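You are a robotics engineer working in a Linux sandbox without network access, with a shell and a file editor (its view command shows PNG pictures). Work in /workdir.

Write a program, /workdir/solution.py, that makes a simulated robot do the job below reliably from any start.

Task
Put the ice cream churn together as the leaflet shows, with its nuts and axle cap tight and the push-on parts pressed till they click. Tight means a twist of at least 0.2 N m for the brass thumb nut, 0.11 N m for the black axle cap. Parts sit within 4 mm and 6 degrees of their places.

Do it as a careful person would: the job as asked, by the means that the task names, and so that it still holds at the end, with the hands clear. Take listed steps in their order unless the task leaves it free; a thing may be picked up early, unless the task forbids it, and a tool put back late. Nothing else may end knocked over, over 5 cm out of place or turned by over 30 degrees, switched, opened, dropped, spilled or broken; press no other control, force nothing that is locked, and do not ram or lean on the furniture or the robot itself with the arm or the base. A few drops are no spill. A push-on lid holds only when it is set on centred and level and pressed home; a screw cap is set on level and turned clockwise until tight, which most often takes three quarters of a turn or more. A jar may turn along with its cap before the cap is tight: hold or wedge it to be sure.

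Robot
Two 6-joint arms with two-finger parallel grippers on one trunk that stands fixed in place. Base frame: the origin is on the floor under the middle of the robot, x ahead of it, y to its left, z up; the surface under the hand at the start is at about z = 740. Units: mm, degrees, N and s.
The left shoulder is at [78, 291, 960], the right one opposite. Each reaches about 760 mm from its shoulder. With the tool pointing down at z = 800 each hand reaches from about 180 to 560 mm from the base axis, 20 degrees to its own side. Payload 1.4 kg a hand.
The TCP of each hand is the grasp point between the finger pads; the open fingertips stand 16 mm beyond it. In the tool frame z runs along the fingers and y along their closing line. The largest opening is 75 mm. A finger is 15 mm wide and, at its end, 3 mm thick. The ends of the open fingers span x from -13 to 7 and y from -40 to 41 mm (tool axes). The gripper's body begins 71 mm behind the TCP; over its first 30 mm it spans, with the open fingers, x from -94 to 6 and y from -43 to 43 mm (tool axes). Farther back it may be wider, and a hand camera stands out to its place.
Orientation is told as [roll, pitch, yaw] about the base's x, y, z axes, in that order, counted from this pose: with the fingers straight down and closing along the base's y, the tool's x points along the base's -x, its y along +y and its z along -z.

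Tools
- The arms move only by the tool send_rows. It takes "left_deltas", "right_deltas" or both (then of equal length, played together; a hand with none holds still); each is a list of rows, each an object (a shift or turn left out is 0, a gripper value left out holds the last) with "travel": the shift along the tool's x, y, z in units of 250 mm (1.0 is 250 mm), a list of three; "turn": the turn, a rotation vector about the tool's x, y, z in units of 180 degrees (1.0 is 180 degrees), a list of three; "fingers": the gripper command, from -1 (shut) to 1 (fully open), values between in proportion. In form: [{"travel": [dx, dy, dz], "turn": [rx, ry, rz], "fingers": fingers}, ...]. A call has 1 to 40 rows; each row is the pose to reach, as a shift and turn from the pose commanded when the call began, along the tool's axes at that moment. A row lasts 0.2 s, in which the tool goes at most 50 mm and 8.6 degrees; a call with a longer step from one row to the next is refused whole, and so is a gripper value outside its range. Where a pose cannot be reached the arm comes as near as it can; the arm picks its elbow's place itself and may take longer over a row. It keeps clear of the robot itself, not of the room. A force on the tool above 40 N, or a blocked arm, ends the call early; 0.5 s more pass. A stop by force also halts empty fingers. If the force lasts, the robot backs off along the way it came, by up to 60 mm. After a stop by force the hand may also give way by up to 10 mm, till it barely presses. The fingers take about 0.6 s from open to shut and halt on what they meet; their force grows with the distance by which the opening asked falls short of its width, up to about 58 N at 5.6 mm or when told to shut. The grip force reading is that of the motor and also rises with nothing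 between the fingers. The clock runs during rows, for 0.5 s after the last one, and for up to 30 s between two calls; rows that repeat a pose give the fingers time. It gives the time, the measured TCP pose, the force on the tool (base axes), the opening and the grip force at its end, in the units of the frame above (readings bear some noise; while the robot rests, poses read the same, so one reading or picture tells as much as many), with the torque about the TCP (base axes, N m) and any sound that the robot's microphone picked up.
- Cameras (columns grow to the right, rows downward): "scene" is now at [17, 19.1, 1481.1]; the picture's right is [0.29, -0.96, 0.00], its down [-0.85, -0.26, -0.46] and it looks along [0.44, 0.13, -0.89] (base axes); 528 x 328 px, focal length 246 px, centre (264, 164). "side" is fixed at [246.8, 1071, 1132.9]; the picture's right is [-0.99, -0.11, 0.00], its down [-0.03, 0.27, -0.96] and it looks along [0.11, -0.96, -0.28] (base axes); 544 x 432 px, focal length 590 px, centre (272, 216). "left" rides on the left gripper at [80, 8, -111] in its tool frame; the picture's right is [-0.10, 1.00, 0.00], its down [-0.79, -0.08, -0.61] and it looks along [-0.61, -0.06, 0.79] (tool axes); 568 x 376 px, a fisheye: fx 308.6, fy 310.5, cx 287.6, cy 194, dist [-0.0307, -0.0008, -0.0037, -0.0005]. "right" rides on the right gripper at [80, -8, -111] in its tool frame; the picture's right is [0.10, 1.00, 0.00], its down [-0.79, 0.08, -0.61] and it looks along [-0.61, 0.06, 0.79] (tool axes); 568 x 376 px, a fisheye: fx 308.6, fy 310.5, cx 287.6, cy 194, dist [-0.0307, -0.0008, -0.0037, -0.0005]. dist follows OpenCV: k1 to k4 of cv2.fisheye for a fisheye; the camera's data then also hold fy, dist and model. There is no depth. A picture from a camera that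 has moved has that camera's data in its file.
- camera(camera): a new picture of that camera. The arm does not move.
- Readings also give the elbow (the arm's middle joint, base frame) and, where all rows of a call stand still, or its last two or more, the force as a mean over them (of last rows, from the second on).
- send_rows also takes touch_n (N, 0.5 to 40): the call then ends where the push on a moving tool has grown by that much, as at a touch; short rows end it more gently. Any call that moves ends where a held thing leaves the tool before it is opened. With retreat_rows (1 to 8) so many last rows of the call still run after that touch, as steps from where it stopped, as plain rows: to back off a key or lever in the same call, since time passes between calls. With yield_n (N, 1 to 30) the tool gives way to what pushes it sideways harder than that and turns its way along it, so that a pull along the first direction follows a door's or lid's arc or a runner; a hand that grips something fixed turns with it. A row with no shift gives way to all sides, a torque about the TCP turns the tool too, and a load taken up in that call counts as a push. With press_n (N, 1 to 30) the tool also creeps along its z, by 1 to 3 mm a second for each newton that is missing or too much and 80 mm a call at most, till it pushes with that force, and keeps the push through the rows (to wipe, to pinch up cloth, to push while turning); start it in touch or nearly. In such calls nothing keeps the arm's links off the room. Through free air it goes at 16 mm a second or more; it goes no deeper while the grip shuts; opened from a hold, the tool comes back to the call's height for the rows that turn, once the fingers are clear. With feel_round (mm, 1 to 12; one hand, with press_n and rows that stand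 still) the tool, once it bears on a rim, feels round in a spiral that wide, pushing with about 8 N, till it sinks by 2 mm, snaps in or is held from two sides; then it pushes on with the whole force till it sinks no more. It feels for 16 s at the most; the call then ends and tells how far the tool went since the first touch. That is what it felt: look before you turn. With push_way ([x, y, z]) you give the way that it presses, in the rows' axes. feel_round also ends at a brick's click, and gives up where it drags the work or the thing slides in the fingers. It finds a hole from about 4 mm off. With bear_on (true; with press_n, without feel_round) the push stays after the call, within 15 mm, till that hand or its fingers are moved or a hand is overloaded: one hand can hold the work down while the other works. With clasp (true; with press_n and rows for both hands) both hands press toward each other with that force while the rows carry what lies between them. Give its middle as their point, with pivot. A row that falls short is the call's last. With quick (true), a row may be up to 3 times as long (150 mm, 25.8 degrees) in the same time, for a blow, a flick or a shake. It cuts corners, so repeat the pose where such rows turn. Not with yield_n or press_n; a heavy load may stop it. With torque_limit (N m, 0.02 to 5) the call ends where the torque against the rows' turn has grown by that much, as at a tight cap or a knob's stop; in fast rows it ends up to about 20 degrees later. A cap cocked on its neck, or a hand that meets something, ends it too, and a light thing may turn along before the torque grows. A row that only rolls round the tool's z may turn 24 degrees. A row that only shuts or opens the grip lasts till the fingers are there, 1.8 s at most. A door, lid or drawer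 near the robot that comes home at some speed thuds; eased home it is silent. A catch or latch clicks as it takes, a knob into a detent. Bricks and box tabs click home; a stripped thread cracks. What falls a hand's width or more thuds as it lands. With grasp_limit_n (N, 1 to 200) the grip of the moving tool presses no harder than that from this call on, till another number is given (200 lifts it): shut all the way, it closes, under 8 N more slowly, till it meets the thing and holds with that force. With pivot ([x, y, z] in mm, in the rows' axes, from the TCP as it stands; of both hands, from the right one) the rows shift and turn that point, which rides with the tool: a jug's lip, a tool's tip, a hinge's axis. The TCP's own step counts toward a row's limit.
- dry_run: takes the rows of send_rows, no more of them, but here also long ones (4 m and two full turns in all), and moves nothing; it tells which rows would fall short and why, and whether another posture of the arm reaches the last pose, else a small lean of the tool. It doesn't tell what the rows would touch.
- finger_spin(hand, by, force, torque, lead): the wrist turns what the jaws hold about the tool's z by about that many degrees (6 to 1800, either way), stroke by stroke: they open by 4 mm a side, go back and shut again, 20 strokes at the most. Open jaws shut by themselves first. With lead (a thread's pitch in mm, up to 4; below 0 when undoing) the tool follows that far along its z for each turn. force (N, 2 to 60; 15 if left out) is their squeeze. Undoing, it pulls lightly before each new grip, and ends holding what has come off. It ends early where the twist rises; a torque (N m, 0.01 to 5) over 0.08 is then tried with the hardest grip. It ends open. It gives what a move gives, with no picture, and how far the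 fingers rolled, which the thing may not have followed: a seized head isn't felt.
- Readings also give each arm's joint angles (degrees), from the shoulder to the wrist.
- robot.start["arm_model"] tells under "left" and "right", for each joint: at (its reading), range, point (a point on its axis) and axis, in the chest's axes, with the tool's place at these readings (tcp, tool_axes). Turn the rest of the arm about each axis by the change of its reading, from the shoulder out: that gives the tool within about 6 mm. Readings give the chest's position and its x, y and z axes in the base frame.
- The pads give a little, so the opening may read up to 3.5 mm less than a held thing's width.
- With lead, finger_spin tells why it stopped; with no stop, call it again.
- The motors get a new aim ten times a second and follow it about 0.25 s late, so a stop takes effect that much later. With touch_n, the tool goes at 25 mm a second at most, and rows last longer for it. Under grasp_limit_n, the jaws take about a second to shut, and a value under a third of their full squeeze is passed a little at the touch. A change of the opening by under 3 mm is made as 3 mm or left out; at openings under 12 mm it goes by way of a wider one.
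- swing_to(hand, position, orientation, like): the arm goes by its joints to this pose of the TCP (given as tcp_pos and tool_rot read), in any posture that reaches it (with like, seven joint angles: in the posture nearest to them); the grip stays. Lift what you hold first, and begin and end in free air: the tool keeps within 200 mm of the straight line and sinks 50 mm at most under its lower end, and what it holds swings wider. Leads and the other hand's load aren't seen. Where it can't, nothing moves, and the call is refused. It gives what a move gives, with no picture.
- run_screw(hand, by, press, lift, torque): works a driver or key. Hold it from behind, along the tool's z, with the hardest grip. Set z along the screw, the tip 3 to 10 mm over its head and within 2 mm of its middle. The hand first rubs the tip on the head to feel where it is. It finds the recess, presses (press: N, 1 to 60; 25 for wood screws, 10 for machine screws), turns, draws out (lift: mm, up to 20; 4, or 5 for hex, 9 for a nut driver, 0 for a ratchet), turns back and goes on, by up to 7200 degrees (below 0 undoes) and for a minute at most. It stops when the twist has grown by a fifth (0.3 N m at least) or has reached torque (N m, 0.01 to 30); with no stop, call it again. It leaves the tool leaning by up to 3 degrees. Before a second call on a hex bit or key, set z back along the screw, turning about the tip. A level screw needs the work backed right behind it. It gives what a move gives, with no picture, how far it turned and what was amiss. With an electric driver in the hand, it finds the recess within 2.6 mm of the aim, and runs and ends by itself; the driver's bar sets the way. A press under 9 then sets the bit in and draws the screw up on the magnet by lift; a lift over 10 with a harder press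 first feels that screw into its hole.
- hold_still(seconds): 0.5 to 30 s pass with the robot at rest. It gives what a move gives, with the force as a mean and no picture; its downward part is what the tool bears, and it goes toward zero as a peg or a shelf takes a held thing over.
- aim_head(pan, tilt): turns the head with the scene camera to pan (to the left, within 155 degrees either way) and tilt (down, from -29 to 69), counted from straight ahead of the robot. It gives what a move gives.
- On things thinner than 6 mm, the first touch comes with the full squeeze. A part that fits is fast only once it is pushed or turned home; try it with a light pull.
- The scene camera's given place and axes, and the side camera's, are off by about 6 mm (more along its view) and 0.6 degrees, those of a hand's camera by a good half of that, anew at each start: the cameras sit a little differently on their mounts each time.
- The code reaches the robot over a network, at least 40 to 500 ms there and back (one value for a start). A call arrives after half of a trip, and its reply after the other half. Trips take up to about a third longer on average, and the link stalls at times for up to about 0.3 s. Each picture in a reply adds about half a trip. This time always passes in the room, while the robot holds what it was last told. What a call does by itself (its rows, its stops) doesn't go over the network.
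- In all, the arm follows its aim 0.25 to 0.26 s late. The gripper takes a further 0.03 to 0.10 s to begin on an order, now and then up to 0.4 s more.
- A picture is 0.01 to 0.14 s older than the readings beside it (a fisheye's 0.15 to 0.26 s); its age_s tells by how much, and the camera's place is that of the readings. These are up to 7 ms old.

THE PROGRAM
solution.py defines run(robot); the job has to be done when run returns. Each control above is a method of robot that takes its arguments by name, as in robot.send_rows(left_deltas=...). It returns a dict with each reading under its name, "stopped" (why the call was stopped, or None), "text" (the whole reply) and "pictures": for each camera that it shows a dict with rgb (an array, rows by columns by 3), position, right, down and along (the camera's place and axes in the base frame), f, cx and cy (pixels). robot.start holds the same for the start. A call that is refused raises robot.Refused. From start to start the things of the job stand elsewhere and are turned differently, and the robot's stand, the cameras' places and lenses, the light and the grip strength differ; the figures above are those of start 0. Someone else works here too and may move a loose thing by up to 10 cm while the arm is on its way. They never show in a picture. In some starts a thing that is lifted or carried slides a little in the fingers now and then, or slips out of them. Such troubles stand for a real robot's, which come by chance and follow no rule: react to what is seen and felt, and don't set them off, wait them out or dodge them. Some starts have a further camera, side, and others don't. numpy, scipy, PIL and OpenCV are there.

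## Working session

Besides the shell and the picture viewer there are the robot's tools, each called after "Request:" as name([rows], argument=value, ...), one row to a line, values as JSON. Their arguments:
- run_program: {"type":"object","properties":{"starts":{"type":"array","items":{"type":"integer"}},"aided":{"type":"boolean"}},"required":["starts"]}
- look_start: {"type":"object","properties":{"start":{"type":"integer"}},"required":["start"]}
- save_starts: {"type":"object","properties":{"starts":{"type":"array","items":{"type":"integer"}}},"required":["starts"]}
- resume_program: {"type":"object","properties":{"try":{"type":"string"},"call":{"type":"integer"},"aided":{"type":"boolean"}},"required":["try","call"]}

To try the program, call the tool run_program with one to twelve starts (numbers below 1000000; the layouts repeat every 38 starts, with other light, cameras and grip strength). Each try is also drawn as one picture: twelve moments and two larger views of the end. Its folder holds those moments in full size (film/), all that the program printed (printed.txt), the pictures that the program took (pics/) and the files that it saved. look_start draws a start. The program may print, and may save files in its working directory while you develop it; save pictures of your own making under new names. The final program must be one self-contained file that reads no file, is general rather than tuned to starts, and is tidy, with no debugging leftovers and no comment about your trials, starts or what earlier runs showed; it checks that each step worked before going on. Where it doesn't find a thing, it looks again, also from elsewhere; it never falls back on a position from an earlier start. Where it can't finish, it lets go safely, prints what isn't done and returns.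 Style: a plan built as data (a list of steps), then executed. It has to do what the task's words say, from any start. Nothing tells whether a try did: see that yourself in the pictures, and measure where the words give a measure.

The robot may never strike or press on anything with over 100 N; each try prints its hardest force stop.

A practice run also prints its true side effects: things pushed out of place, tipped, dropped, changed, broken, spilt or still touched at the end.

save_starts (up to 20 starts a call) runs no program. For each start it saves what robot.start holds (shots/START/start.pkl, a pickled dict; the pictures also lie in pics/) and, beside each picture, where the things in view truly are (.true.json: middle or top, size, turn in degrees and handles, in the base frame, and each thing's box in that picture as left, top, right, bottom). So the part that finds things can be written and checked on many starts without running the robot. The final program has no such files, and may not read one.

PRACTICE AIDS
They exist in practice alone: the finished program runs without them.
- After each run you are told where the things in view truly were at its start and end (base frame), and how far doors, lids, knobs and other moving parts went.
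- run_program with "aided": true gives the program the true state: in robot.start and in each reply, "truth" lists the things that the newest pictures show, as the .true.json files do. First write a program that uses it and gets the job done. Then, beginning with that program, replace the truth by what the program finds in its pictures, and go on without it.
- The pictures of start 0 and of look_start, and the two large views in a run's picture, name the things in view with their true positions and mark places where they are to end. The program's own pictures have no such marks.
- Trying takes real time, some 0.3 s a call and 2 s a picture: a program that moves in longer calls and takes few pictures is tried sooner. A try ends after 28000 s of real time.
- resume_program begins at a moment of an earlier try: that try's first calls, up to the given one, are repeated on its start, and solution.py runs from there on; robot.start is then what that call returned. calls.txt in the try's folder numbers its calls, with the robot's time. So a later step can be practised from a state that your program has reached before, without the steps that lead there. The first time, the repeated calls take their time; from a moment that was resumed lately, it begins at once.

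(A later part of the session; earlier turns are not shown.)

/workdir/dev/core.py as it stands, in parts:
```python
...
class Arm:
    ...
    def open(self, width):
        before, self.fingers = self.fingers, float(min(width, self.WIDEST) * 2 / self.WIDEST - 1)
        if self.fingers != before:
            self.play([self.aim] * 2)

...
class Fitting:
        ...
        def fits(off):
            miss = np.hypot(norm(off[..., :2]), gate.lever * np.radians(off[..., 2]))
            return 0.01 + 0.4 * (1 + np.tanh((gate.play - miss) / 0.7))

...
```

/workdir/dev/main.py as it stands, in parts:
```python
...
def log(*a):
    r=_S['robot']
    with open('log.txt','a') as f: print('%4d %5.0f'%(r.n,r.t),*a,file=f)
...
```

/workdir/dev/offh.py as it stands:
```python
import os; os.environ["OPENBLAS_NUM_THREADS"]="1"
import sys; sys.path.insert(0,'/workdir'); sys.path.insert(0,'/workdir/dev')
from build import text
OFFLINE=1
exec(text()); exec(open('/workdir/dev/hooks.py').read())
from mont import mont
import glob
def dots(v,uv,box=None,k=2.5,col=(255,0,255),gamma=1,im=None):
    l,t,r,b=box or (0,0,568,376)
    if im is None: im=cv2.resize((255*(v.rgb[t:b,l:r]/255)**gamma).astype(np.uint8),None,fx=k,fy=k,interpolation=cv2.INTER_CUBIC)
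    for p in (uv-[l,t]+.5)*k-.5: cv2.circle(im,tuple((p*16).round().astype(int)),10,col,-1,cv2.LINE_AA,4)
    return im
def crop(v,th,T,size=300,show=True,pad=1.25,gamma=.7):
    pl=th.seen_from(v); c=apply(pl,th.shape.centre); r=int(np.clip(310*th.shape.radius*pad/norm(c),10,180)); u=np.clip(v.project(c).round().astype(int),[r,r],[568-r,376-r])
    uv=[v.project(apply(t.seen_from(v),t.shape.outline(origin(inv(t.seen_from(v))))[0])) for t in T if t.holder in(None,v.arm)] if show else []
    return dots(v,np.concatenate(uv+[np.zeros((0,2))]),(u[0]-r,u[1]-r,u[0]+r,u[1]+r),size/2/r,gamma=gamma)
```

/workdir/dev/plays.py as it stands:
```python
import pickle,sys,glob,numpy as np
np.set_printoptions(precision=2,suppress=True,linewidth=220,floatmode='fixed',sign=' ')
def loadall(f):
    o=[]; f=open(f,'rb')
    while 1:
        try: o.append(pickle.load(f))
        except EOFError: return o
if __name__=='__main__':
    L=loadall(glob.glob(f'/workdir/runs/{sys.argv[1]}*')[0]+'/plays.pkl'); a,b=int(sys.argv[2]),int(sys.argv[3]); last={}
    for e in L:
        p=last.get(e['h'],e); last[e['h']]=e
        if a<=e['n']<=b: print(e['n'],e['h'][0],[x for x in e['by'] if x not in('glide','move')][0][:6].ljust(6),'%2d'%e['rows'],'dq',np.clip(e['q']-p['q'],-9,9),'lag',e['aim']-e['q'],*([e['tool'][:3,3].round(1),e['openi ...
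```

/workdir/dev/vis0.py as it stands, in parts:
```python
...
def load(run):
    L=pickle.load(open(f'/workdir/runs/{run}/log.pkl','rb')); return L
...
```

```bash
cd /workdir && cat dev/fv.py | head -20; cat > dev/ch.py <<'E'
import pickle,sys,numpy as np
np.set_printoptions(precision=1,suppress=True,linewidth=220)
run,a,b=sys.argv[1],int(sys.argv[2]),int(sys.argv[3]); kinds=sys.argv[4:]
f=open(f'/workdir/runs/{run}/fits.pkl','rb')
try:
    while 1:
        e=pickle.load(f); n=e['views'][-1]['n']
        if a<=n<=b and e['by']=='locate_churn':
            print(n,*['%s %s y%.0f m%.2f |'%(t['kind'],t['pose'][:3,3],np.degrees(np.arctan2(t['pose'][1,0],t['pose'][0,0])),t['match']) for t in e['things'] if t['fit'] and (not kinds or t['kind'] in kinds)])
except EOFError: pass
E
python3 dev/ch.py 032_start0 0 250; echo; python3 dev/ch.py 032_start19 0 400; echo; awk '$1<=330' runs/032_start19/log.txt | grep -v search | cut -c1-200
```

```text
"""python3 dev/fv.py RUN call [call...] : whole-picture overlays of the last fit that used that view"""
from offh import *
from plays import loadall
import json
from PIL import Image
class A: drift=np.eye(4)
def rundir(r): return glob.glob(f'/workdir/runs/{r}*')[0] if '_' not in r else f'/workdir/runs/{r.replace("_","_start")}'
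@cache
def pics(run):
    d=rundir(run); calls=[int(l.split()[0]) for l in open(d+'/calls.txt') if l.split()[-1]=='camera']
    fs=sorted([f for f in glob.glob(d+'/pics/*.png') if not os.path.basename(f).startswith('000_')],key=lambda f:int(os.path.basename(f).split('_')[0]))
    return dict(zip(calls[::-1],fs[::-1]))
@cache
def fitsof(run): return loadall(rundir(run)+'/fits.pkl')
def picture(run,n):
    f=pics(run)[n]; p=json.load(open(f[:-4]+'.json')); p['rgb']=np.array(Image.open(f).convert('RGB')); return p
def getfit(run,f):
    arms={}; V=[]
    for v in f['views']:
        if v['n'] not in pics(run): continue
56 pail [435.9 211.9 740.3] y-0 m0.57 |
56 pail [435.9 211.9 740.4] y-0 m0.52 |
79 pail [302.8  95.  740.3] y-1 m0.43 |
79 pail [302.7  94.9 740.3] y-2 m0.51 |
134 pail [302.7  95.  740.4] y-3 m0.59 | can [303.2  93.9 750.8] y-32 m0.64 |
134 pail [302.7  94.8 740.4] y-3 m0.55 | can [303.1  94.  751. ] y-32 m0.62 |
183 pail [303.   95.  740.4] y-3 m0.59 | can [303.3  94.1 751. ] y-32 m0.72 | dasher [302.6  94.4 755.7] y-48 m0.30 |
183 pail [303.1  95.2 740.5] y-3 m0.55 | can [303.3  94.1 751.1] y-32 m0.72 | dasher [303.1  94.1 755.7] y-48 m0.45 |
233 pail [303.4  94.6 740.1] y-3 m0.59 | lid [302.8  93.8 844.5] y-77 m0.58 | can [303.5  93.6 752.5] y-32 m0.44 | dasher [303.3  93.6 755.7] y-48 m0.56 |
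233 pail [303.4  94.5 740.2] y-3 m0.57 | lid [302.6  93.8 844.6] y-77 m0.64 | can [303.6  93.6 754.7] y-32 m0.13 | dasher [303.3  93.2 755.7] y-48 m0.55 |
241 pail [302.7  95.  740.3] y-3 m0.66 | can [303.1  94.1 755.4] y-32 m0.12 | dasher [302.9  93.6 755.7] y-48 m0.64 |
241 pail [302.7  95.  740.3] y-3 m0.62 | can [303.2  94.1 755.9] y-32 m0.15 | dasher [302.8  93.5 755.7] y-48 m0.62 |
247 pail [303.1  95.  740.2] y-3 m0.61 | can [303.1  94.1 756. ] y-32 m0.18 | dasher [303.1  93.3 755.7] y-48 m0.44 |
247 pail [303.3  95.  740.3] y-3 m0.57 | can [302.9  94.  755.9] y-32 m0.17 | dasher [303.1  93.3 755.7] y-48 m0.39 |

55 pail [460.2  50.2 740.4] y54 m0.59 |
55 pail [460.2  50.2 740.4] y54 m0.53 |
76 pail [379.5  17.3 740.6] y53 m0.48 |
76 pail [379.5  17.2 740.5] y53 m0.55 |
128 pail [379.7  17.6 740.4] y53 m0.52 | can [380.1  17.8 750.8] y-82 m0.40 |
128 pail [380.   17.5 740.5] y53 m0.53 | can [380.   18.4 751.1] y-82 m0.65 |
303 pail [379.1  17.5 740.5] y53 m0.55 | can [378.7  17.9 751. ] y-82 m0.57 | dasher [383.  14. 755.] y-24 m0.17 |
303 pail [379.2  17.7 740.5] y53 m0.55 | can [378.3  17.6 751. ] y-82 m0.65 | dasher [382.2  14.3 755.2] y-23 m0.15 |
311 pail [379.4  17.4 740.9] y53 m0.60 | can [378.4  17.4 751.4] y-82 m0.67 |
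311 pail [379.4  17.4 740.9] y53 m0.55 | can [378.2  17.4 751.5] y-82 m0.62 |
318 pail [379.9  16.7 740.4] y53 m0.58 | can [378.7  16.7 751. ] y-82 m0.65 |
318 pail [379.9  16.6 740.3] y53 m0.53 | can [378.7  16.6 751. ] y-82 m0.61 |
342 pail [342.2 -63.5 740.4] y53 m0.40 | can [341.8 -63.9 751.1] y-82 m0.49 |
342 pail [342.1 -63.3 740.8] y52 m0.54 | can [342.5 -63.4 751.3] y-82 m0.70 |

  49    89    leaflet (751.2 -93.0 875.0 y-15 t0.0 m0.00) 
  49    89    pail (460.3 50.1 814.6 y54 t0.1 m0.60) T(460 51 815 y53 t0)
  49    89    bridge (342.8 344.7 770.8 y-92 t22.0 m0.57) T(343 345 772 y-92 t22)
  49    89    large gear (378.2 -230.7 761.6 y5 t0.7 m0.41) T(377 -229 762 y-81 t0)
  49    89    crank (485.2 -256.8 760.3 y-94 t0.3 m0.66) T(484 -255 760 y-4 t0)
  49    89    nut (304.4 -237.3 756.1 y0 t0.3 m0.77) T(304 -235 755 y133 t0)
  49    89    nut (315.8 -315.3 756.4 y-9 t0.1 m0.76) T(315 -313 755 y180 t0)
  49    89    small gear (307.5 -385.6 753.4 y9 t0.6 m0.42) T(307 -383 753 y-33 t0)
  49    89    grip (552.8 -122.5 750.7 y-45 t89.8 m0.69) T(551 -121 751 y-43 t89)
  49    89    lid (470.9 352.9 759.0 y4 t0.1 m0.65) T(471 353 759 y1 t0)
  49    89    can (595.4 397.3 797.8 y-2 t0.1 m0.46) T(595 397 798 y-87 t0)
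  49    89    dasher (601.8 258.3 817.8 y4 t0.3 m0.44) T(601 258 817 y-87 t0)
  49    89    cap (471.2 -338.1 756.0 y-14 t0.1 m0.78) T(470 -336 756 y92 t0)
  49    89    cover (403.4 -330.1 756.5 y-94 t1.0 m0.51) T(402 -328 757 y-94 t0)
  49    89 == 0 can cpu 26
  49    89  drag to [370.27  10.02 740.22] 54.0
  55   126  churn 0.53 pail (460.3 50.2 814.8 y54 t0.1 m0.53) T(460 51 815 y53 t0)
  60   136  hold pail (460.3 50.2 814.8 y54 t0.1 m0.43) T(460 48 815 y51 t0) lock 0.43 off [-0.9  -0.98 -0.29] 8.6
  66   149  release None
  76   168  churn 0.38 pail (379.6 17.3 814.9 y53 t0.1 m0.55) T(379 18 815 y52 t0)
  76   168  plan left cost 1.9 hold (0, 40.5, 91) tilt 15 direct
  82   180  inspect can (595.0 397.4 798.9 y-5 t0.2 m0.56) T(595 397 798 y-87 t0)
  82   180  plan left cost 1.9 hold (0, 40.5, 91) tilt 15 direct
  90   198  hold can (595.2 397.4 798.8 y-5 t0.1 m0.56) T(596 399 798 y-85 t1) lock 0.54 off [-0.92  0.87  1.18] 3.7
  92   200  picked [-2.   0.4  0.4  0.5 -0.2 -1.3] far -0.0 m 0.46
  92   200 == fit can cpu 28
  95   207  approach can (379.3 21.1 910.1 y-82 t0.4 m0.57) T(379 22 909 y-163 t0) drift [ 0.1  0.2 -0.1 -0.1 -0.1  0.1] q [37. 24. 78. 60. 91. 13.]
  99   216   lower 6.0 [-1.1  1.3  4.2 -0.3]
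 107   233   poke aim [-0.   0.1  0. ] got [-0.2  0.6 -7.9  0. ] tilt 0.6 m 0.72/0.51 T(379 18 800 y-163 t1)
 115   249   poke aim [ 0.1 -0.   0. ] got [ 0.3  0.2 -8.3  0. ] tilt 0.3 m 0.72/0.49 T(379 19 800 y-163 t0)
 116   251    bear 4 [379.2  17.5 749.8] [-1.0, 0.2, 4.5] 3.6
 117   253    bear 2 [379.7  17.6 750.3] [-0.6, 0.6, 3.8] 3.6
 118   253  release can (379.8 17.7 800.3 y-82 t0.2 m0.71) T(379 19 800 y-163 t0)
 128   275  churn 0.44 pail (379.9 17.4 814.9 y53 t0.1 m0.53) T(379 18 815 y52 t0) can (379.8 18.4 801.1 y-82 t0.2 m0.65) T(379 19 800 y-163 t0)
 128   275 == 1 dasher cpu 29
 128   275  plan left cost 2.0 hold (0, 0, 79) tilt 15 direct
 136   293  inspect dasher (603.2 258.0 818.3 y3 t0.0 m0.28) T(601 258 817 y-87 t0)
 136   293  plan left cost 2.1 hold (0, 0, 79) tilt 20 direct
 144   313  hold dasher (603.2 258.6 818.3 y3 t0.1 m0.35) T(594 262 820 y-67 t1) lock 0.50 off [-2.12  0.15  3.53] 12.8
 146   316  picked [-2.4 -0.3  3.4 -0.2  0.2  0.2] far -3.3 m 0.21
 146   316 == fit dasher cpu 32
 148   320  approach dasher (378.0 16.9 934.2 y-23 t0.4 m0.21) T(372 22 936 y-93 t1) drift [-0.5 -2.3 -0.1  0.  -0.1  0.4] q [42. 20. 85. 50. 88.  5.]
 149   323   lower 6.0 [ 1.8 -0.2  4.5 -0.3]
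 157   340   poke aim [-0.1 -0.1  0. ] got [-2.   1.7 -2.3  0.4] tilt 0.4 m 0.21/0.53 T(375 26 920 y-93 t1)
 167   362   poke aim [ 0.  -0.1  0. ] got [ 1.3 -0.3 -2.2  0.3] tilt 0.5 m 0.22/0.54 T(373 23 920 y-93 t1)
 173   374   poke aim [-0.8 -0.9  0. ] got [-1.  -1.7 -2.4  0.1] tilt 0.4 m 0.22/0.53 T(372 25 920 y-94 t0)
 181   390   poke aim [1.  1.1 0. ] got [ 0.9  0.  -2.4  0. ] tilt 0.3 m 0.22/0.52 T(374 23 920 y-94 t0)
 190   406   poke aim [1.5 1.7 0. ] got [ 0.3  1.5 -2.7  0.1] tilt 0.2 m 0.21/0.53 T(375 24 919 y-94 t0)
 200   426   poke aim [-1.8 -1.3  0. ] got [-2.2 -1.8 -2.7  0. ] tilt 0.3 m 0.22/0.52 T(372 26 919 y-94 t1)
 210   445   poke aim [2.8 0.9 0. ] got [ 2.6  0.  -3.1 -0.2] tilt 0.8 m 0.22/0.54 T(374 21 919 y-94 t1)
 220   462   poke aim [-1.7 -0.3  0. ] got [-1.7 -0.3 -2.7  0.1] tilt 0.2 m 0.22/0.53 T(373 26 919 y-94 t0)
 230   482   poke aim [ 0.2 -2.6  0. ] got [ 1.5 -4.5 -2.4 -0.4] tilt 0.4 m 0.23/0.53 T(369 22 920 y-94 t0)
 240   502   poke aim [0.8 2.5 0. ] got [ 1.7  3.3 -2.4 -0. ] tilt 0.3 m 0.21/0.54 T(376 23 920 y-94 t0)
 250   522   poke aim [-3.1 -1.4  0. ] got [-2.5 -2.  -2.8 -0.2] tilt 0.2 m 0.21/0.52 T(371 26 919 y-94 t0)
 258   537     follow [ 2.4 -0.1 -0.  -1.5  1.5 -4.7] m 0.21
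 258   537   poke aim [-0.6  0.9  0. ] got [-3.2 -3.5 -3.5  4.9] tilt 1.8 m 0.21/0.52 T(373 24 919 y-94 t1)
 269   560   poke aim [ 0.8 -2.   0. ] got [-0.2 -4.9 -3.3 -0.1] tilt 1.0 m 0.24/0.55 T(372 22 920 y-99 t1)
 278   577   poke aim [3.2 1.6 0. ] got [ 1.2 -0.  -5.3  0.1] tilt 1.1 m 0.23/0.47 T(376 21 918 y-99 t1)
 282   586   lower 3 [1.9 3.3 5.8 0.2]
 290   601     follow [-1.   0.3  1.1 -0.  -0.8  1.2] m 0.41
 290   601   poke aim [1.  0.1 0.1] got [  4.2   3.2 -99.5  -1.1] tilt 0.7 m 0.41/0.36 T(376 20 824 y-99 t2)
 291   604    bear 4 [383.2  15.  751. ] [-0.3, 0.7, 4.6] 12.7
 292   606    bear 2 [383.6  14.8 751.5] [1.5, 0.0, 3.0] 12.7
 293   606  release dasher (382.4 14.9 820.7 y-24 t0.9 m0.42) T(377 20 824 y-99 t2)
 303   625  churn 0.36 pail (379.4 17.5 814.9 y53 t0.2 m0.55) T(379 18 815 y52 t0) dasher (382.3 14.6 824.1 y-23 t0.3 m0.15) T(378 18 824 y-99 t0)
 303   625 !! trouble the dasher is not on its seat ['_run_code', '<module>', 'run', 'run', 'persist', 'carry_out', 'check_seat']
 303   625  recover
 303   625  release None
 311   639  churn 0.57 pail (379.5 17.3 815.3 y53 t0.1 m0.55) T(379 18 815 y52 t0)
 311   639 == 1 dasher cpu 41
 311   639  drag to [329.37 -82.61 740.91] 53.0
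 318   655  churn 0.58 pail (380.0 16.7 814.7 y53 t0.1 m0.53) T(379 18 815 y52 t0)
 326   674  hold pail (379.9 16.7 814.7 y53 t0.1 m0.48) T(380 16 815 y50 t0) lock 0.52 off [-0.03 -1.03  0.84] 8.6
```

```bash
cd /workdir && grep -v -E 'search |stroke|bear |lower|  follow' runs/032_start15/log.txt | cut -c1-170 | sed -e "s/\['_run_code.*'persist'/[/; s/\['<module>.*'persist'/[/" | awk 'NR<=14 || NR>14' | head -175
```

```text
  49    87    leaflet (826.5 132.0 875.0 y0 t0.0 m0.00) 
  49    87    pail (569.0 202.3 814.5 y123 t0.1 m0.54) T(568 202 815 y123 t0)
  49    87    bridge (380.0 374.8 774.8 y82 t4.1 m0.58) T(379 374 775 y82 t4)
  49    87    large gear (471.6 -70.8 760.7 y-6 t1.8 m0.30) T(471 -69 762 y-98 t0)
  49    87    crank (548.5 -103.0 759.7 y-98 t0.3 m0.58) T(547 -102 760 y-8 t0)
  49    87    nut (361.2 -134.9 756.0 y5 t0.1 m0.68) T(361 -134 755 y155 t0)
  49    87    nut (367.1 -186.5 756.1 y-17 t0.3 m0.64) T(367 -185 755 y74 t0)
  49    87    small gear (545.1 -189.3 753.2 y14 t2.2 m0.30) T(545 -188 753 y130 t0)
  49    87    grip (697.7 -126.8 760.0 y-74 t90.0 m0.00) T(702 -130 751 y-28 t89)
  49    87    lid (488.7 410.2 758.8 y3 t0.2 m0.64) T(487 410 759 y-178 t0)
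  49    87    can (730.1 524.7 793.4 y6 t8.0 m0.48) T(727 524 795 y120 t7)
  49    87    dasher (608.2 413.8 817.3 y-7 t0.5 m0.48) T(606 413 817 y-97 t0)
  49    87    cap (574.8 -251.3 755.9 y3 t12.9 m0.67) T(574 -249 756 y56 t0)
  49    87    cover (460.8 -169.2 757.5 y-98 t1.2 m0.41) T(460 -168 757 y-98 t0)
  49    87 == 0 can cpu 25
  49    87  drag to [378.83  82.17 740.14] 63.0
  57   127  churn 0.52 pail (568.4 202.1 814.7 y122 t0.2 m0.55) T(568 202 815 y123 t0)
  65   145  hold pail (568.4 202.1 814.7 y122 t0.2 m0.50) T(569 203 815 y121 t0) lock 0.50 off [-1.12 -0.71  1.15] 8.6
  72   165  release None
  82   184  churn 0.37 pail (386.8 82.3 815.6 y61 t0.2 m0.58) T(386 82 815 y61 t0)
  82   184  plan none None
  88   196  inspect can (728.9 523.8 795.5 y6 t7.6 m0.35) T(727 524 795 y120 t7)
  88   196  plan none None
  88   196  plan none None
  94   208  inspect can (729.6 524.2 795.4 y6 t7.8 m0.29) T(727 524 795 y120 t7)
  94   208  plan none None
  94   208  plan none None
 100   217  inspect can (729.2 524.2 795.7 y6 t7.3 m0.40) T(727 524 795 y120 t7)
 100   217  plan none None
 100   217  plan none None
 106   229  inspect can (729.1 524.2 795.7 y6 t7.5 m0.51) T(727 524 795 y120 t7)
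 106   229  plan none None
 106   229  plan none None
 112   239  inspect can (729.4 524.5 796.0 y6 t7.5 m0.39) T(727 524 795 y120 t7)
 112   239  plan none None
 112   239 !! trouble no hand can take the can to its place [, 'carry_out', 'fetch']
 112   239  recover
 112   239  release None
 120   255  churn 0.52 pail (387.1 82.2 815.8 y61 t0.1 m0.52) T(386 82 815 y61 t0)
 120   255 == 0 can cpu 32
 120   255  plan none None
 126   267  inspect can (734.9 524.8 792.8 y6 t7.2 m0.33) T(727 524 795 y120 t7)
 126   267  plan none None
 126   267  plan none None
 132   278  inspect can (733.5 525.2 797.7 y4 t4.1 m0.30) T(727 524 795 y120 t7)
 132   278  plan left cost 7.4 hold (0, 40.5, 91) tilt 55 direct
 140   296  hold can (732.7 525.1 797.8 y4 t4.5 m0.29) T(727 524 790 y120 t0) lock 0.20 off [ 3.34 -0.67  0.27] 2.9
 142   299  picked [ 3.9 -0.1  0.8  0.   2.  -2.5] far 1.0 m 0.36
 142   299 == fit can cpu 34
 145   306  approach can (385.8 78.3 910.8 y0 t1.9 m0.51) T(385 78 908 y115 t2) drift [-0.7  0.   0.3 -0.1 -0.2  0.2] q [ 52.   5. 110.  49. 143.  81.]
 155   327   poke aim [-0.2 -0.2  0. ] got [ 0.1  1.3 -7.3  0. ] tilt 0.5 m 0.43/0.54 T(385 82 800 y115 t0)
 164   343   poke aim [-0.  -0.1  0. ] got [ 0.1 -0.3 -7.  -0.4] tilt 0.4 m 0.41/0.55 T(385 81 800 y114 t0)
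 167   348  release can (387.4 82.1 802.5 y0 t0.5 m0.42) T(385 81 800 y114 t0)
 177   364  churn 0.52 pail (386.1 81.8 815.1 y61 t0.3 m0.59) T(386 82 815 y61 t0) can (387.4 82.3 799.7 y0 t0.3 m0.28) T(386 81 800 y114 t0)
 177   364 == 1 dasher cpu 36
 177   364  plan left cost 2.1 hold (0, 0, 79) tilt 20 direct
 184   381  inspect dasher (608.2 413.8 819.2 y-7 t0.0 m0.44) T(606 413 817 y-97 t0)
 184   381  plan left cost 2.2 hold (0, 0, 79) tilt 20 direct
 192   400  hold dasher (608.1 413.8 819.0 y-7 t0.0 m0.48) T(606 412 818 y-97 t0) lock 0.60 off [1.2  1.31 0.05] 12.8
 194   402  picked [ 0.5  0.4 -0.2 -0.4  0.3  0.2] far -0.3 m 0.55
 194   402 == fit dasher cpu 37
 197   408  approach dasher (388.1 82.1 926.4 y-44 t0.3 m0.55) T(387 82 925 y-134 t0) drift [ 0.  -0.3  0.2  0.1  0.   0. ] q [34. 14. 96. 46. 90. 11.]
 206   425   poke aim [ 0.  -0.1  0. ] got [-2.   1.  -5.4  0. ] tilt 0.8 m 0.53/0.43 T(386 82 912 y-134 t1)
 215   443   poke aim [-1.3 -0.2  0. ] got [ -2.6  -0.2 -94.2  -0.1] tilt 1.5 m 0.49/0.39 T(386 81 824 y-135 t0)
 218   447  release dasher (386.5 80.9 824.3 y-45 t1.3 m0.48) T(386 81 824 y-135 t0)
 228   468  churn 0.36 pail (386.4 82.3 815.3 y61 t0.2 m0.58) T(386 82 815 y61 t0) dasher (385.4 79.8 824.6 y-44 t0.2 m0.40) T(385 79 824 y-134 t0)
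 228   468 == 2 lid cpu 40
 228   468  plan left cost 1.4 hold (0, 0, 16.5) tilt 0 direct
 234   480  inspect lid (488.0 410.4 760.0 y-17 t0.4 m0.57) T(487 410 759 y-178 t0)
 234   480  plan left cost 1.5 hold (0, 0, 16.5) tilt 0 direct
 242   495  hold lid (488.2 410.4 759.8 y-17 t0.4 m0.59) T(487 410 759 y-178 t0) lock 0.59 off [-0.13 -0.02  0.68] 24.4
 244   498  picked [-0.3  0.7  0.6  0.2  0.1 -0. ] far -0.3 m 0.56
 244   498 == fit lid cpu 41
 247   504  approach lid (384.6 83.5 916.8 y-74 t0.7 m0.62) T(385 83 916 y124 t0) drift [-0.2 -1.3  0.5  0.   0.   0.1] q [ 40.  23.  87.  67.  88. -88.]
 280   645   poke aim [0. 0. 0.] got [-15.7   9.6  -6.7  20.8] tilt 1.3 m 0.58/0.51 T(381 97 898 y100 t1)
 289   674  recover
 297   696  release lid (359.4 670.3 752.3 y-165 t0.4 m0.50) T(357 669 751 y33 t0)
 307   713  churn 0.49 pail (386.3 81.4 815.5 y61 t0.3 m0.58) T(386 82 815 y61 t0)
 307   713 == 2 lid cpu 44
 307   713  plan left cost 1.5 hold (0, 0, 16.5) tilt 0 direct
 313   726  inspect lid (359.7 670.0 752.3 y12 t0.2 m0.58) T(358 668 751 y33 t0)
 313   726  plan left cost 1.5 hold (0, 0, 16.5) tilt 0 direct
 321   742  hold lid (359.7 670.0 752.2 y12 t0.2 m0.57) T(358 669 751 y33 t0) lock 0.46 off [ 0.8  -0.6   0.63] 24.7
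 323   745  picked [ 0.6 -0.2  0.5 -0.9 -0.3 -0. ] far -0.5 m 0.51
 323   745 == fit lid cpu 45
 326   752  approach lid (386.6 84.4 913.2 y105 t0.2 m0.64) T(386 84 912 y126 t1) drift [-0.3  0.3 -0.3 -0.   0.1 -0. ] q [27. 23. 88. 65. 88. 93.]
 335   776   poke aim [0.1 0.2 0. ] got [ -2.7  -0.1 -10.3  -0.6] tilt 1.2 m 0.60/0.55 T(383 80 895 y83 t1)
 347   809   poke aim [-0.  0.  0.] got [-2.2  1.5 -1.5  0.1] tilt 0.6 m 0.65/0.47 T(383 82 861 y127 t0)
 354   822   poke aim [-0.2  0.3  0. ] got [-0.1  1.3 -7.3 -0.6] tilt 0.7 m 0.65/0.43 T(385 82 855 y127 t0)
 360   833  release lid (385.8 82.0 855.7 y105 t0.5 m0.65) T(385 82 855 y127 t0)
 370   849  churn 0.49 pail (386.3 81.8 815.4 y61 t0.2 m0.60) T(386 82 815 y61 t0) lid (385.2 81.8 857.0 y105 t0.1 m0.68) T(385 82 855 y127 t0)
 370   849 == 3 bridge cpu 49
 370   849  plan left cost 1.4 hold (10, 0, 8.5) tilt 0 direct
 376   861  inspect bridge (379.4 374.1 775.5 y82 t3.9 m0.58) T(379 374 775 y82 t4)
 376   861  plan left cost 1.4 hold (10, 0, 8.5) tilt 0 direct
 384   877  hold bridge (379.5 374.4 775.4 y82 t3.9 m0.58) T(379 374 775 y82 t4) lock 0.52 off [ 1.03 -0.59  0.  ] 53.8
 386   879  picked [ 0.4  0.3 -0.4 -0.1  0.3 -0.2] far -0.0 m 0.52
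 386   879 == fit bridge cpu 50
 389   886  approach bridge (385.6 83.0 926.1 y61 t0.2 m0.58) T(385 82 926 y61 t0) drift [ 0.9  0.9  0.2 -0.2  0.1 -0. ] q [26. 24. 88. 64. 89. 93.]
 398   905   poke aim [-0.1  0.   0.2] got [ 1.5  1.1 -4.9 -0.1] tilt 0.7 m 0.57/0.62 T(386 83 910 y61 t1)
 405   918  release bridge (385.8 83.1 895.0 y61 t0.4 m0.57) T(385 83 895 y61 t0)
 416   938  churn 0.55 pail (387.3 81.6 815.6 y61 t0.3 m0.57) T(386 82 815 y61 t0) bridge (386.9 82.8 895.3 y61 t0.2 m0.57) T(385 83 895 y61 t0)
 416   938 == 4 nut cpu 53
 416   938  plan left cost 2.0 hold (0, 0, 9) tilt 5 direct
 423   955  inspect nut (361.0 -135.0 756.7 y-0 t1.0 m0.51) T(361 -134 755 y155 t0)
 423   955  plan left cost 2.0 hold (0, 0, 9) tilt 5 direct
 431   971  hold nut (361.1 -135.0 756.8 y-0 t1.1 m0.48) T(361 -130 756 y153 t0) lock 0.34 off [ 0.72  3.58 -0.07] 25.4
 433   974  picked [ 0.5  0.1 -0.2  0.6  0.6  0.1] far 0.2 m 0.25
 433   974 == fit nut cpu 54
 437   986  approach nut (432.1 166.4 910.2 y-134 t1.6 m0.39) T(430 166 909 y19 t1) drift [-2.6 -0.3 -0.7 -0.  -0.2 -0.2] q [12. 29. 82. 68. 85. 78.]
 446  1006   poke aim [3.9 0.  0. ] got [ 0.8  0.4 -2.8 -0.5] tilt 0.4 m 0.33/0.58 T(430 161 896 y18 t1)
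 456  1027   poke aim [-0.1 -0.3  0. ] got [ 0.3 -0.1 -6.1 -0.4] tilt 0.4 m 0.34/0.58 T(430 160 893 y18 t0)
 456  1027  release nut (431.8 160.6 893.5 y-135 t0.4 m0.34) T(430 160 893 y18 t0)
 459  1033  screw left 58 0.0
 570  1238  release None
 580  1258  churn 0.43 pail (386.7 82.9 815.7 y62 t0.1 m0.54) T(386 83 815 y62 t0) nut (429.3 162.6 886.9 y61 t0.1 m0.57) T(428 162 885 y7 t0)
 580  1258 == 5 nut cpu 59
 580  1258  plan right cost 2.0 hold (0, 0, 9) tilt 5 direct
 587  1275  inspect nut (368.0 -186.6 757.3 y-7 t0.7 m0.55) T(367 -185 755 y74 t0)
 587  1275  plan right cost 2.0 hold (0, 0, 9) tilt 5 direct
 594  1288  hold nut (367.9 -186.6 757.3 y-7 t0.8 m0.57) T(367 -185 755 y74 t0) lock 0.56 off [-0.11 -0.37  0.23] 25.4
 596  1290  picked [-0.9  0.  -0.3 -0.1  0.5 -0. ] far 0.5 m 0.43
 596  1290 == fit nut cpu 60
 599  1299  approach nut (346.9 3.1 913.6 y-179 t0.3 m0.42) T(346 3 911 y-98 t0) drift [ 0.6 -0.8  0.6 -0.   0.   0.1] q [ 54.  29.  82.  67.  91. -96.]
 608  1317   poke aim [3.9 0.  0. ] got [ 4.6  1.2 -1.1  0.3] tilt 0.3 m 0.42/0.50 T(345 8 898 y-97 t1)
 617  1335   poke aim [ 0.1 -0.2  0. ] got [-0.4  0.1 -5.8  0.3] tilt 0.1 m 0.37/0.50 T(343 4 893 y-98 t0)
 617  1335  release nut (344.0 3.3 894.5 y-178 t0.1 m0.37) T(343 4 893 y-98 t0)
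 620  1341  screw left 61 0.0
 729  1552  release None
 739  1567  churn 0.50 pail (385.4 82.5 815.6 y62 t0.2 m0.54) T(385 83 815 y62 t0) nut (343.0 3.4 887.1 y62 t0.3 m0.59) T(343 3 885 y-108 t0)
 739  1567 == 6 small gear cpu 65
 739  1567  plan right cost 2.8 hold (0, 0, 7.6) tilt 15 direct
 749  1592  inspect small gear (544.2 -190.0 755.6 y8 t6.4 m0.25) T(545 -188 753 y130 t0)
 749  1592  plan right cost 2.7 hold (0, 0, 7.6) tilt 15 direct
 757  1608  hold small gear (544.4 -189.7 755.9 y8 t4.5 m0.26) T(544 -188 753 y130 t0) lock 0.24 off [-0.04  0.64 -1.07] 23.0
 759  1610  picked [ 0.8 -0.  -0.7  0.1 -2.3  2.5] far 0.0 m 0.24
 759  1610 == fit small gear cpu 67
 761  1614  approach small gear (387.8 82.3 917.2 y29 t1.6 m0.23) T(387 82 915 y155 t3) drift [ 0.1  0.2  1.3 -0.1 -0.  -0. ] q [ 49.  55.  34.  76.  85. -12.]
 770  1634   poke aim [0.1 0.2 0. ] got [-0.5 -1.1 -8.6 -0.1] tilt 0.5 m 0.20/0.51 T(382 82 890 y158 t1)
 773  1640       said ['heard: snap']
 773  1640  release small gear (382.4 82.4 886.6 y32 t0.6 m0.20) T(382 82 887 y158 t1)
 783  1658  churn 0.41 pail (385.3 82.1 816.5 y62 t0.3 m0.49) T(385 83 815 y62 t0) small gear (383.1 82.2 890.1 y28 t0.1 m0.27) T(384 83 887 y158 t0)
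 783  1658 == 7 large gear cpu 69
 783  1658  plan left cost 1.9 hold (0, 0, 18) tilt 5 direct
 815  1717  inspect large gear (475.7 -72.2 761.8 y18 t3.8 m0.22) T(471 -69 762 y-98 t0)
 815  1717  plan left cost 1.9 hold (0, 0, 18) tilt 15 direct
 823  1739 !! trouble the fingers did not get to the large gear ['persist', 'carry_out', 'fetch', 'pick', 'take_hold']
 823  1739  recover
 823  1739  release None
 833  1754  churn 0.41 pail (384.8 82.6 815.8 y62 t0.3 m0.55) T(385 83 815 y62 t0) small gear (383.9 82.9 889.8 y27 t0.1 m0.25) T(384 83 887 y158 t0)
 833  1754 == 7 large gear cpu 77
 833  1754  plan left cost 1.9 hold (0, 0, 18) tilt 10 direct
 852  1788  inspect large gear (476.1 -70.9 763.0 y20 t0.9 m0.22) T(471 -69 762 y-98 t0)
 852  1788  plan left cost 2.0 hold (0, 0, 18) tilt 5 direct
 860  1806  hold large gear (476.0 -70.9 762.9 y20 t0.7 m0.24) T(472 -72 762 y-98 t0) lock 0.25 off [-0.81 -1.51  1.44] 19.8
 862  1808  picked [-1.3  0.2  1.1  0.1 -0.2 -1.4] far 0.6 m 0.24
 862  1808 == fit large gear cpu 80
 866  1821  approach large gear (400.5 115.3 949.4 y-103 t0.7 m0.26) T(400 114 950 y137 t1) drift [ 0.2  0.5 -0.6 -0.1 -0.1  0. ] q [ 19.  20.  86.  70.  83. 101.]
 874  1837   poke aim [ 0.  -0.1  0. ] got [ 1.3  1.7 -9.6  0.2] tilt 0.7 m 0.28/0.56 T(400 116 926 y137 t0)
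 882  1852  release large gear (401.5 116.5 895.5 y-103 t0.4 m0.25) T(401 116 896 y137 t0)
 892  1866  churn 0.39 pail (385.5 82.3 815.7 y62 t0.3 m0.61) T(385 83 815 y62 t0) large gear (402.2 115.5 897.2 y-103 t0.2 m0.29) T(402 115 896 y137 t0)
 892  1866 == 8 cover cpu 84
 892  1866  plan left cost 6.3 hold (0, 0, 12) tilt 35 direct
 898  1880  inspect cover (468.9 -168.1 759.7 y-98 t178.9 m0.39) T(461 -168 757 y-98 t0)
 898  1880  plan none None
 898  1880  plan none None
 907  1903  inspect cover (461.2 -169.2 759.7 y82 t179.8 m0.40) T(461 -168 757 y-98 t0)
 907  1903  plan none None
 907  1903  plan none None
 913  1916  inspect cover (460.9 -169.2 759.9 y82 t179.1 m0.46) T(461 -168 757 y-98 t0)
 913  1916  plan none None
 913  1916  plan none None
 919  1930  inspect cover (461.1 -169.0 759.7 y-98 t1.1 m0.33) T(461 -168 757 y-98 t0)
 919  1930  plan right cost 1.9 hold (0, 0, 12) tilt 5 relay [ 435. -440.  740.]
 925  1947  hold cover (461.2 -169.1 759.6 y-98 t0.9 m0.34) T(461 -168 758 y-98 t0) lock 0.32 off [ 0.75 -0.05 -1.18] 59.8
```

View /workdir/runs/032_start15/film.png

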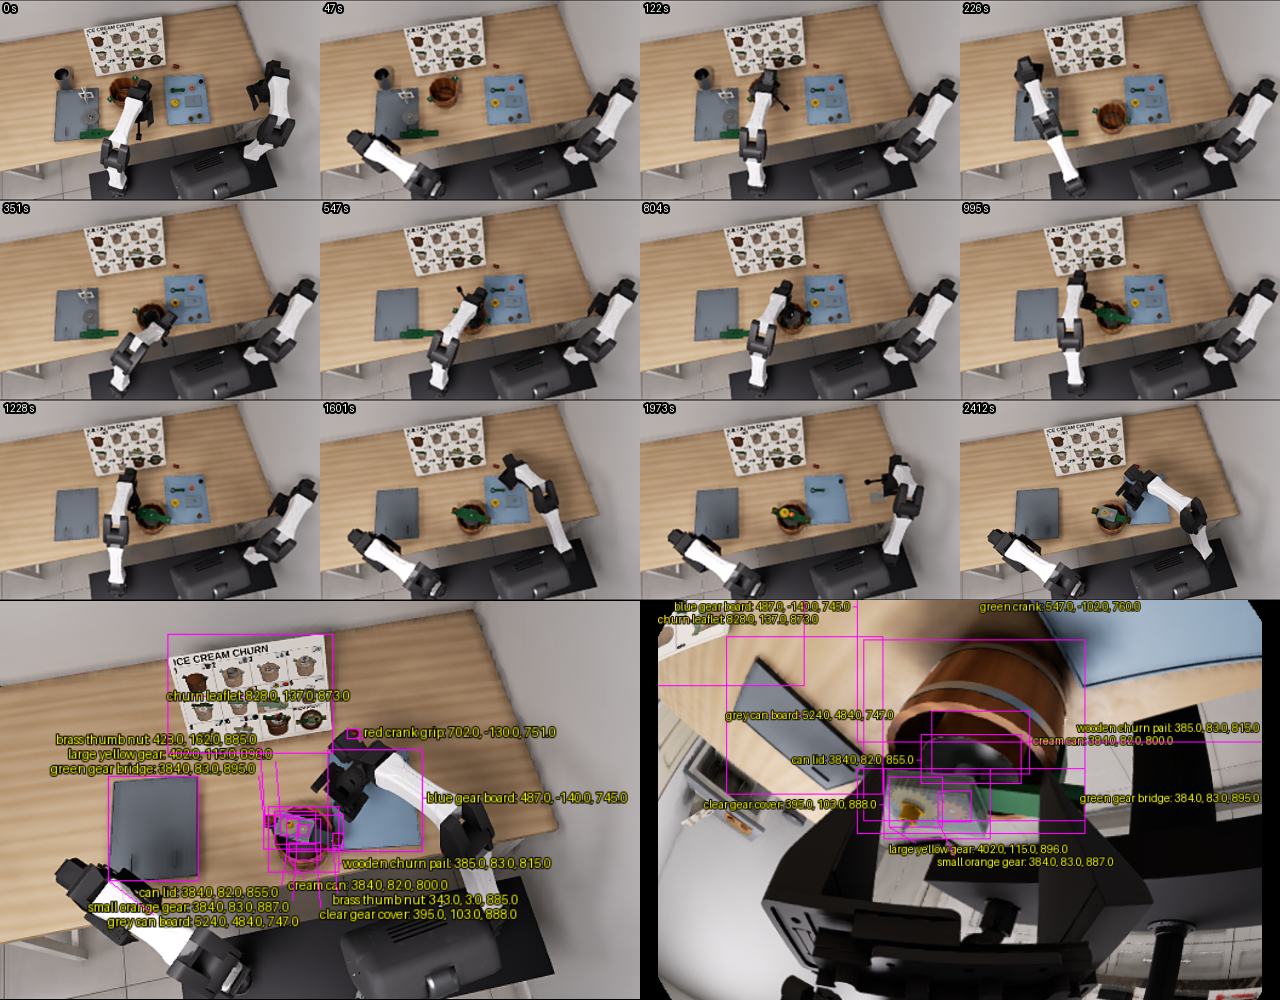

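```bash
cd /workdir && cat > dev/lg.sh <<'E'
#!/bin/bash
# lg.sh RUN_START FROM TO [extra grep -v pattern]
awk -v a=$2 -v b=$3 '$1>=a && $1<=b' /workdir/runs/${1/_/_start}/log.txt | grep -v -E "${4:-search |stroke|bear |lower|  follow}" | sed -e "s/\['.*'persist', /[/" | cut -c1-${W:-175}
E
chmod +x dev/lg.sh; dev/lg.sh 032_15 247 290 XXX; dev/lg.sh 032_15 925 1030 | uniq | head -30; echo; dev/lg.sh 032_24 50 420 'search |stroke|bear '
```

```text
 247   504  approach lid (384.6 83.5 916.8 y-74 t0.7 m0.62) T(385 83 916 y124 t0) drift [-0.2 -1.3  0.5  0.   0.   0.1] q [ 40.  23.  87.  67.  88. -88.]
 250   517   lower 6.0 [-14.5   6.9   5.4  20.5]
 280   645   poke aim [0. 0. 0.] got [-15.7   9.6  -6.7  20.8] tilt 1.3 m 0.58/0.51 T(381 97 898 y100 t1)
 289   674 !! trouble the lid is stuck ['carry_out', 'run', 'lower']
 289   674  recover
 925  1947  hold cover (461.2 -169.1 759.6 y-98 t0.9 m0.34) T(461 -168 758 y-98 t0) lock 0.32 off [ 0.75 -0.05 -1.18] 59.8
 927  1949  picked [ 1.1 -0.  -0.9 -0.1  0.6 -0.7] far 0.1 m 0.31
 931  1957  release cover (436.1 -439.9 752.2 y-90 t0.2 m0.38) T(436 -437 750 y-90 t1)
 934  1962  plan right cost 2.5 hold (0, 0, 12) tilt 25 direct
 941  1973  inspect cover (436.1 -439.9 752.1 y-90 t0.6 m0.40) T(436 -437 750 y-90 t0)
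 941  1973  plan right cost 2.5 hold (0, 0, 12) tilt 25 direct
 948  1989  hold cover (436.1 -440.0 752.1 y-90 t0.5 m0.40) T(436 -437 750 y-90 t0) lock 0.40 off [-0.8  -0.44  0.92] 59.6
 950  1992  picked [-0.7  0.1  1.   0.1  0.1  0.2] far -0.8 m 0.40
 950  1992 == fit cover cpu 97
 953  2000  approach cover (396.3 102.0 939.8 y62 t0.7 m0.44) T(395 101 939 y62 t1) drift [-0.4 -0.7  0.5  0.1  0.1 -0.1] q [ 49.  43.  51.  59.  82. -10.]
 963  2020   poke aim [0.2 0.1 0. ] got [ 1.   0.2 -3.5  0.1] tilt 0.2 m 0.42/0.44 T(395 102 889 y62 t0)
 967  2029       said ['heard: snap']
 967  2029  release cover (395.0 103.5 885.2 y62 t0.4 m0.42) T(395 103 888 y62 t0)
 977  2049  churn 0.33 pail (385.1 81.8 816.3 y61 t0.2 m0.48) T(385 83 815 y62 t0) cover (395.2 102.2 889.7 y61 t0.9 m0.51) T(395 103 888 y62 t0)
 977  2049 == 9 crank cpu 100
 977  2049  plan right cost 4.8 hold (0, 0, 7.6) tilt 35 direct
 983  2064  inspect crank (547.1 -103.6 749.8 y-99 t179.2 m0.46) T(547 -102 760 y-9 t0)
 983  2064  plan none None
 989  2076  inspect crank (546.7 -103.5 749.5 y-99 t179.4 m0.41) T(547 -102 760 y-9 t0)
 989  2076  plan none None
 995  2088  inspect crank (546.8 -103.4 749.5 y-99 t179.3 m0.50) T(547 -102 760 y-9 t0)
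 995  2088  plan none None
1001  2099  inspect crank (546.8 -103.1 748.7 y-99 t179.1 m0.43) T(547 -102 760 y-9 t0)
1001  2099  plan none None
1007  2110  inspect crank (547.2 -103.6 749.9 y-99 t178.6 m0.41) T(547 -102 760 y-9 t0)
1007  2110  plan none None
1007  2110 !! trouble no hand can take the crank to its place ['carry_out', 'fetch']
1007  2110  recover
1007  2110  release None
1015  2123  churn 0.34 pail (385.0 81.8 816.4 y62 t0.2 m0.47) T(385 83 815 y62 t0) cover (394.9 102.0 890.0 y62 t0.0 m0.48) T(395 103 888 y62 t0)

  56   131  churn 0.57 pail (425.5 99.2 815.2 y124 t0.2 m0.55) T(426 99 815 y124 t0)
  64   149  hold pail (425.5 99.2 815.2 y124 t0.2 m0.51) T(427 98 816 y121 t1) lock 0.51 off [-2.55 -2.33  0.53] 6.8
  70   163  release None
  80   182  churn 0.47 pail (318.7 64.1 815.3 y123 t0.2 m0.54) T(318 64 815 y123 t0)
  80   182  plan left cost 3.0 hold (0, 40.5, 91) tilt 30 direct
  86   196  inspect can (642.8 409.5 790.9 y0 t0.0 m0.58) T(643 410 790 y-104 t0)
  86   196  plan left cost 3.0 hold (0, 40.5, 91) tilt 30 direct
  94   214  hold can (642.8 409.7 790.9 y-0 t0.0 m0.59) T(644 412 790 y-101 t0) lock 0.54 off [ 2.75 -0.45  0.07] 3.6
  96   217  picked [ 2.1  0.3  0.3  0.5  1.  -1.2] far -0.3 m 0.42
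  96   217 == fit can cpu 28
  99   224  approach can (320.5 67.0 907.4 y-101 t0.8 m0.60) T(320 68 906 y156 t1) drift [ 0.4  0.2  0.3 -0.   0.1 -0. ] q [ 32.   6. 105.  45.  70. -35.]
 103   233   lower 6.0 [3.8 0.1 3.3 0.2]
 111   251   poke aim [0.3 0.  0. ] got [ 1.2 -0.3 -3.5 -0.2] tilt 0.3 m 0.76/0.54 T(318 66 805 y155 t0)
 121   271   poke aim [-0.9  0.3  0. ] got [ 1.  -0.4 -3.8  0.1] tilt 0.5 m 0.75/0.54 T(318 66 804 y156 t1)
 131   291   poke aim [-0.8  0.5  0. ] got [ 1.7  0.4 -3.2 -0.2] tilt 0.5 m 0.76/0.54 T(317 66 805 y155 t0)
 140   309   poke aim [-2.   1.6  0. ] got [ 0.8  0.9 -4.   0.1] tilt 0.7 m 0.76/0.53 T(317 65 804 y155 t1)
 148   327   poke aim [-0.2 -0.   0.1] got [-0.2 -0.7 -7.9  0.5] tilt 0.2 m 0.75/0.52 T(319 65 800 y156 t0)
 151   331  release can (319.4 64.4 800.9 y-101 t0.3 m0.74) T(319 65 800 y156 t0)
 161   347  churn 0.50 pail (318.5 64.2 815.2 y123 t0.2 m0.55) T(318 64 815 y123 t0) can (319.3 64.8 801.2 y-101 t0.1 m0.64) T(319 65 800 y156 t0)
 161   347 == 1 dasher cpu 30
 161   347  plan left cost 1.7 hold (0, 0, 79) tilt 10 direct
 168   364  inspect dasher (539.3 381.0 818.6 y87 t0.2 m0.54) T(539 381 817 y-93 t0)
 168   364  plan left cost 1.7 hold (0, 0, 79) tilt 10 direct
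 176   382  hold dasher (539.2 380.9 818.6 y87 t0.1 m0.56) T(540 380 818 y-94 t0) lock 0.57 off [ 0.85 -0.15  0.64] 12.8
 178   385  picked [ 0.3  0.1  0.3 -0.5 -0.1  0.5] far -0.5 m 0.58
 178   385 == fit dasher cpu 31
 180   389  approach dasher (319.7 65.0 927.3 y49 t0.9 m0.57) T(319 65 926 y-131 t1) drift [-0.  -1.1  0.  -0.1  0.1  0.2] q [40. 17. 91. 62. 90. 16.]
 181   391   lower 6.0 [-0.1  0.4  6.3  0.1]
 188   405   poke aim [ 0.  -0.1  0. ] got [-1.3 -0.8 -4.   0.4] tilt 0.5 m 0.57/0.61 T(319 67 915 y-131 t0)
 198   422   poke aim [0.1 0.5 0. ] got [ 0.1 -1.5 -5.2  0.3] tilt 0.5 m 0.59/0.57 T(317 65 914 y-131 t0)
 202   431   lower 3 [ 1.3 -0.6  3.7 -0.2]
 210   446   poke aim [ 0.8 -0.7  0.3] got [  1.3  -1.3 -95.7   0.5] tilt 0.7 m 0.46/0.46 T(318 64 824 y-131 t0)
 213   451  release dasher (318.6 63.4 824.4 y49 t0.8 m0.47) T(318 64 824 y-131 t0)
 223   472  churn 0.52 pail (318.4 64.0 815.4 y123 t0.1 m0.55) T(318 64 815 y123 t0) dasher (318.4 63.3 824.8 y49 t0.1 m0.51) T(318 64 824 y-131 t0)
 223   472 == 2 lid cpu 34
 223   472  plan left cost 1.5 hold (0, 0, 16.5) tilt 5 direct
 229   485  inspect lid (444.5 446.6 760.5 y-5 t0.1 m0.63) T(445 446 759 y-93 t0)
 229   485  plan left cost 1.5 hold (0, 0, 16.5) tilt 5 direct
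 237   502  hold lid (444.5 446.6 760.6 y-5 t0.1 m0.62) T(445 447 759 y-93 t0) lock 0.54 off [-0.7  -0.07 -0.42] 24.8
 239   504  picked [-0.5  0.1 -0.3  0.1  0.3 -0. ] far 0.3 m 0.53
 239   504 == fit lid cpu 35
 241   509  approach lid (320.8 62.9 917.1 y-56 t0.3 m0.52) T(320 63 915 y-145 t1) drift [-0.4  0.  -0.1  0.   0.1  0. ] q [41. 21. 90. 63. 90. 16.]
 249   549   lower 6.0 [-27.5  25.2   7.5 -48.7]
 307   810   poke aim [-0.1  0.   0. ] got [-28.9  27.   -1.5 -48.6] tilt 5.4 m 0.55/0.51 T(280 59 902 y-43 t5)
 367  1078   poke aim [ 0.3 -0.1  0. ] got [-27.   23.4   2.6 -48.5] tilt 4.1 m 0.54/0.52 T(284 59 906 y-42 t4)
```

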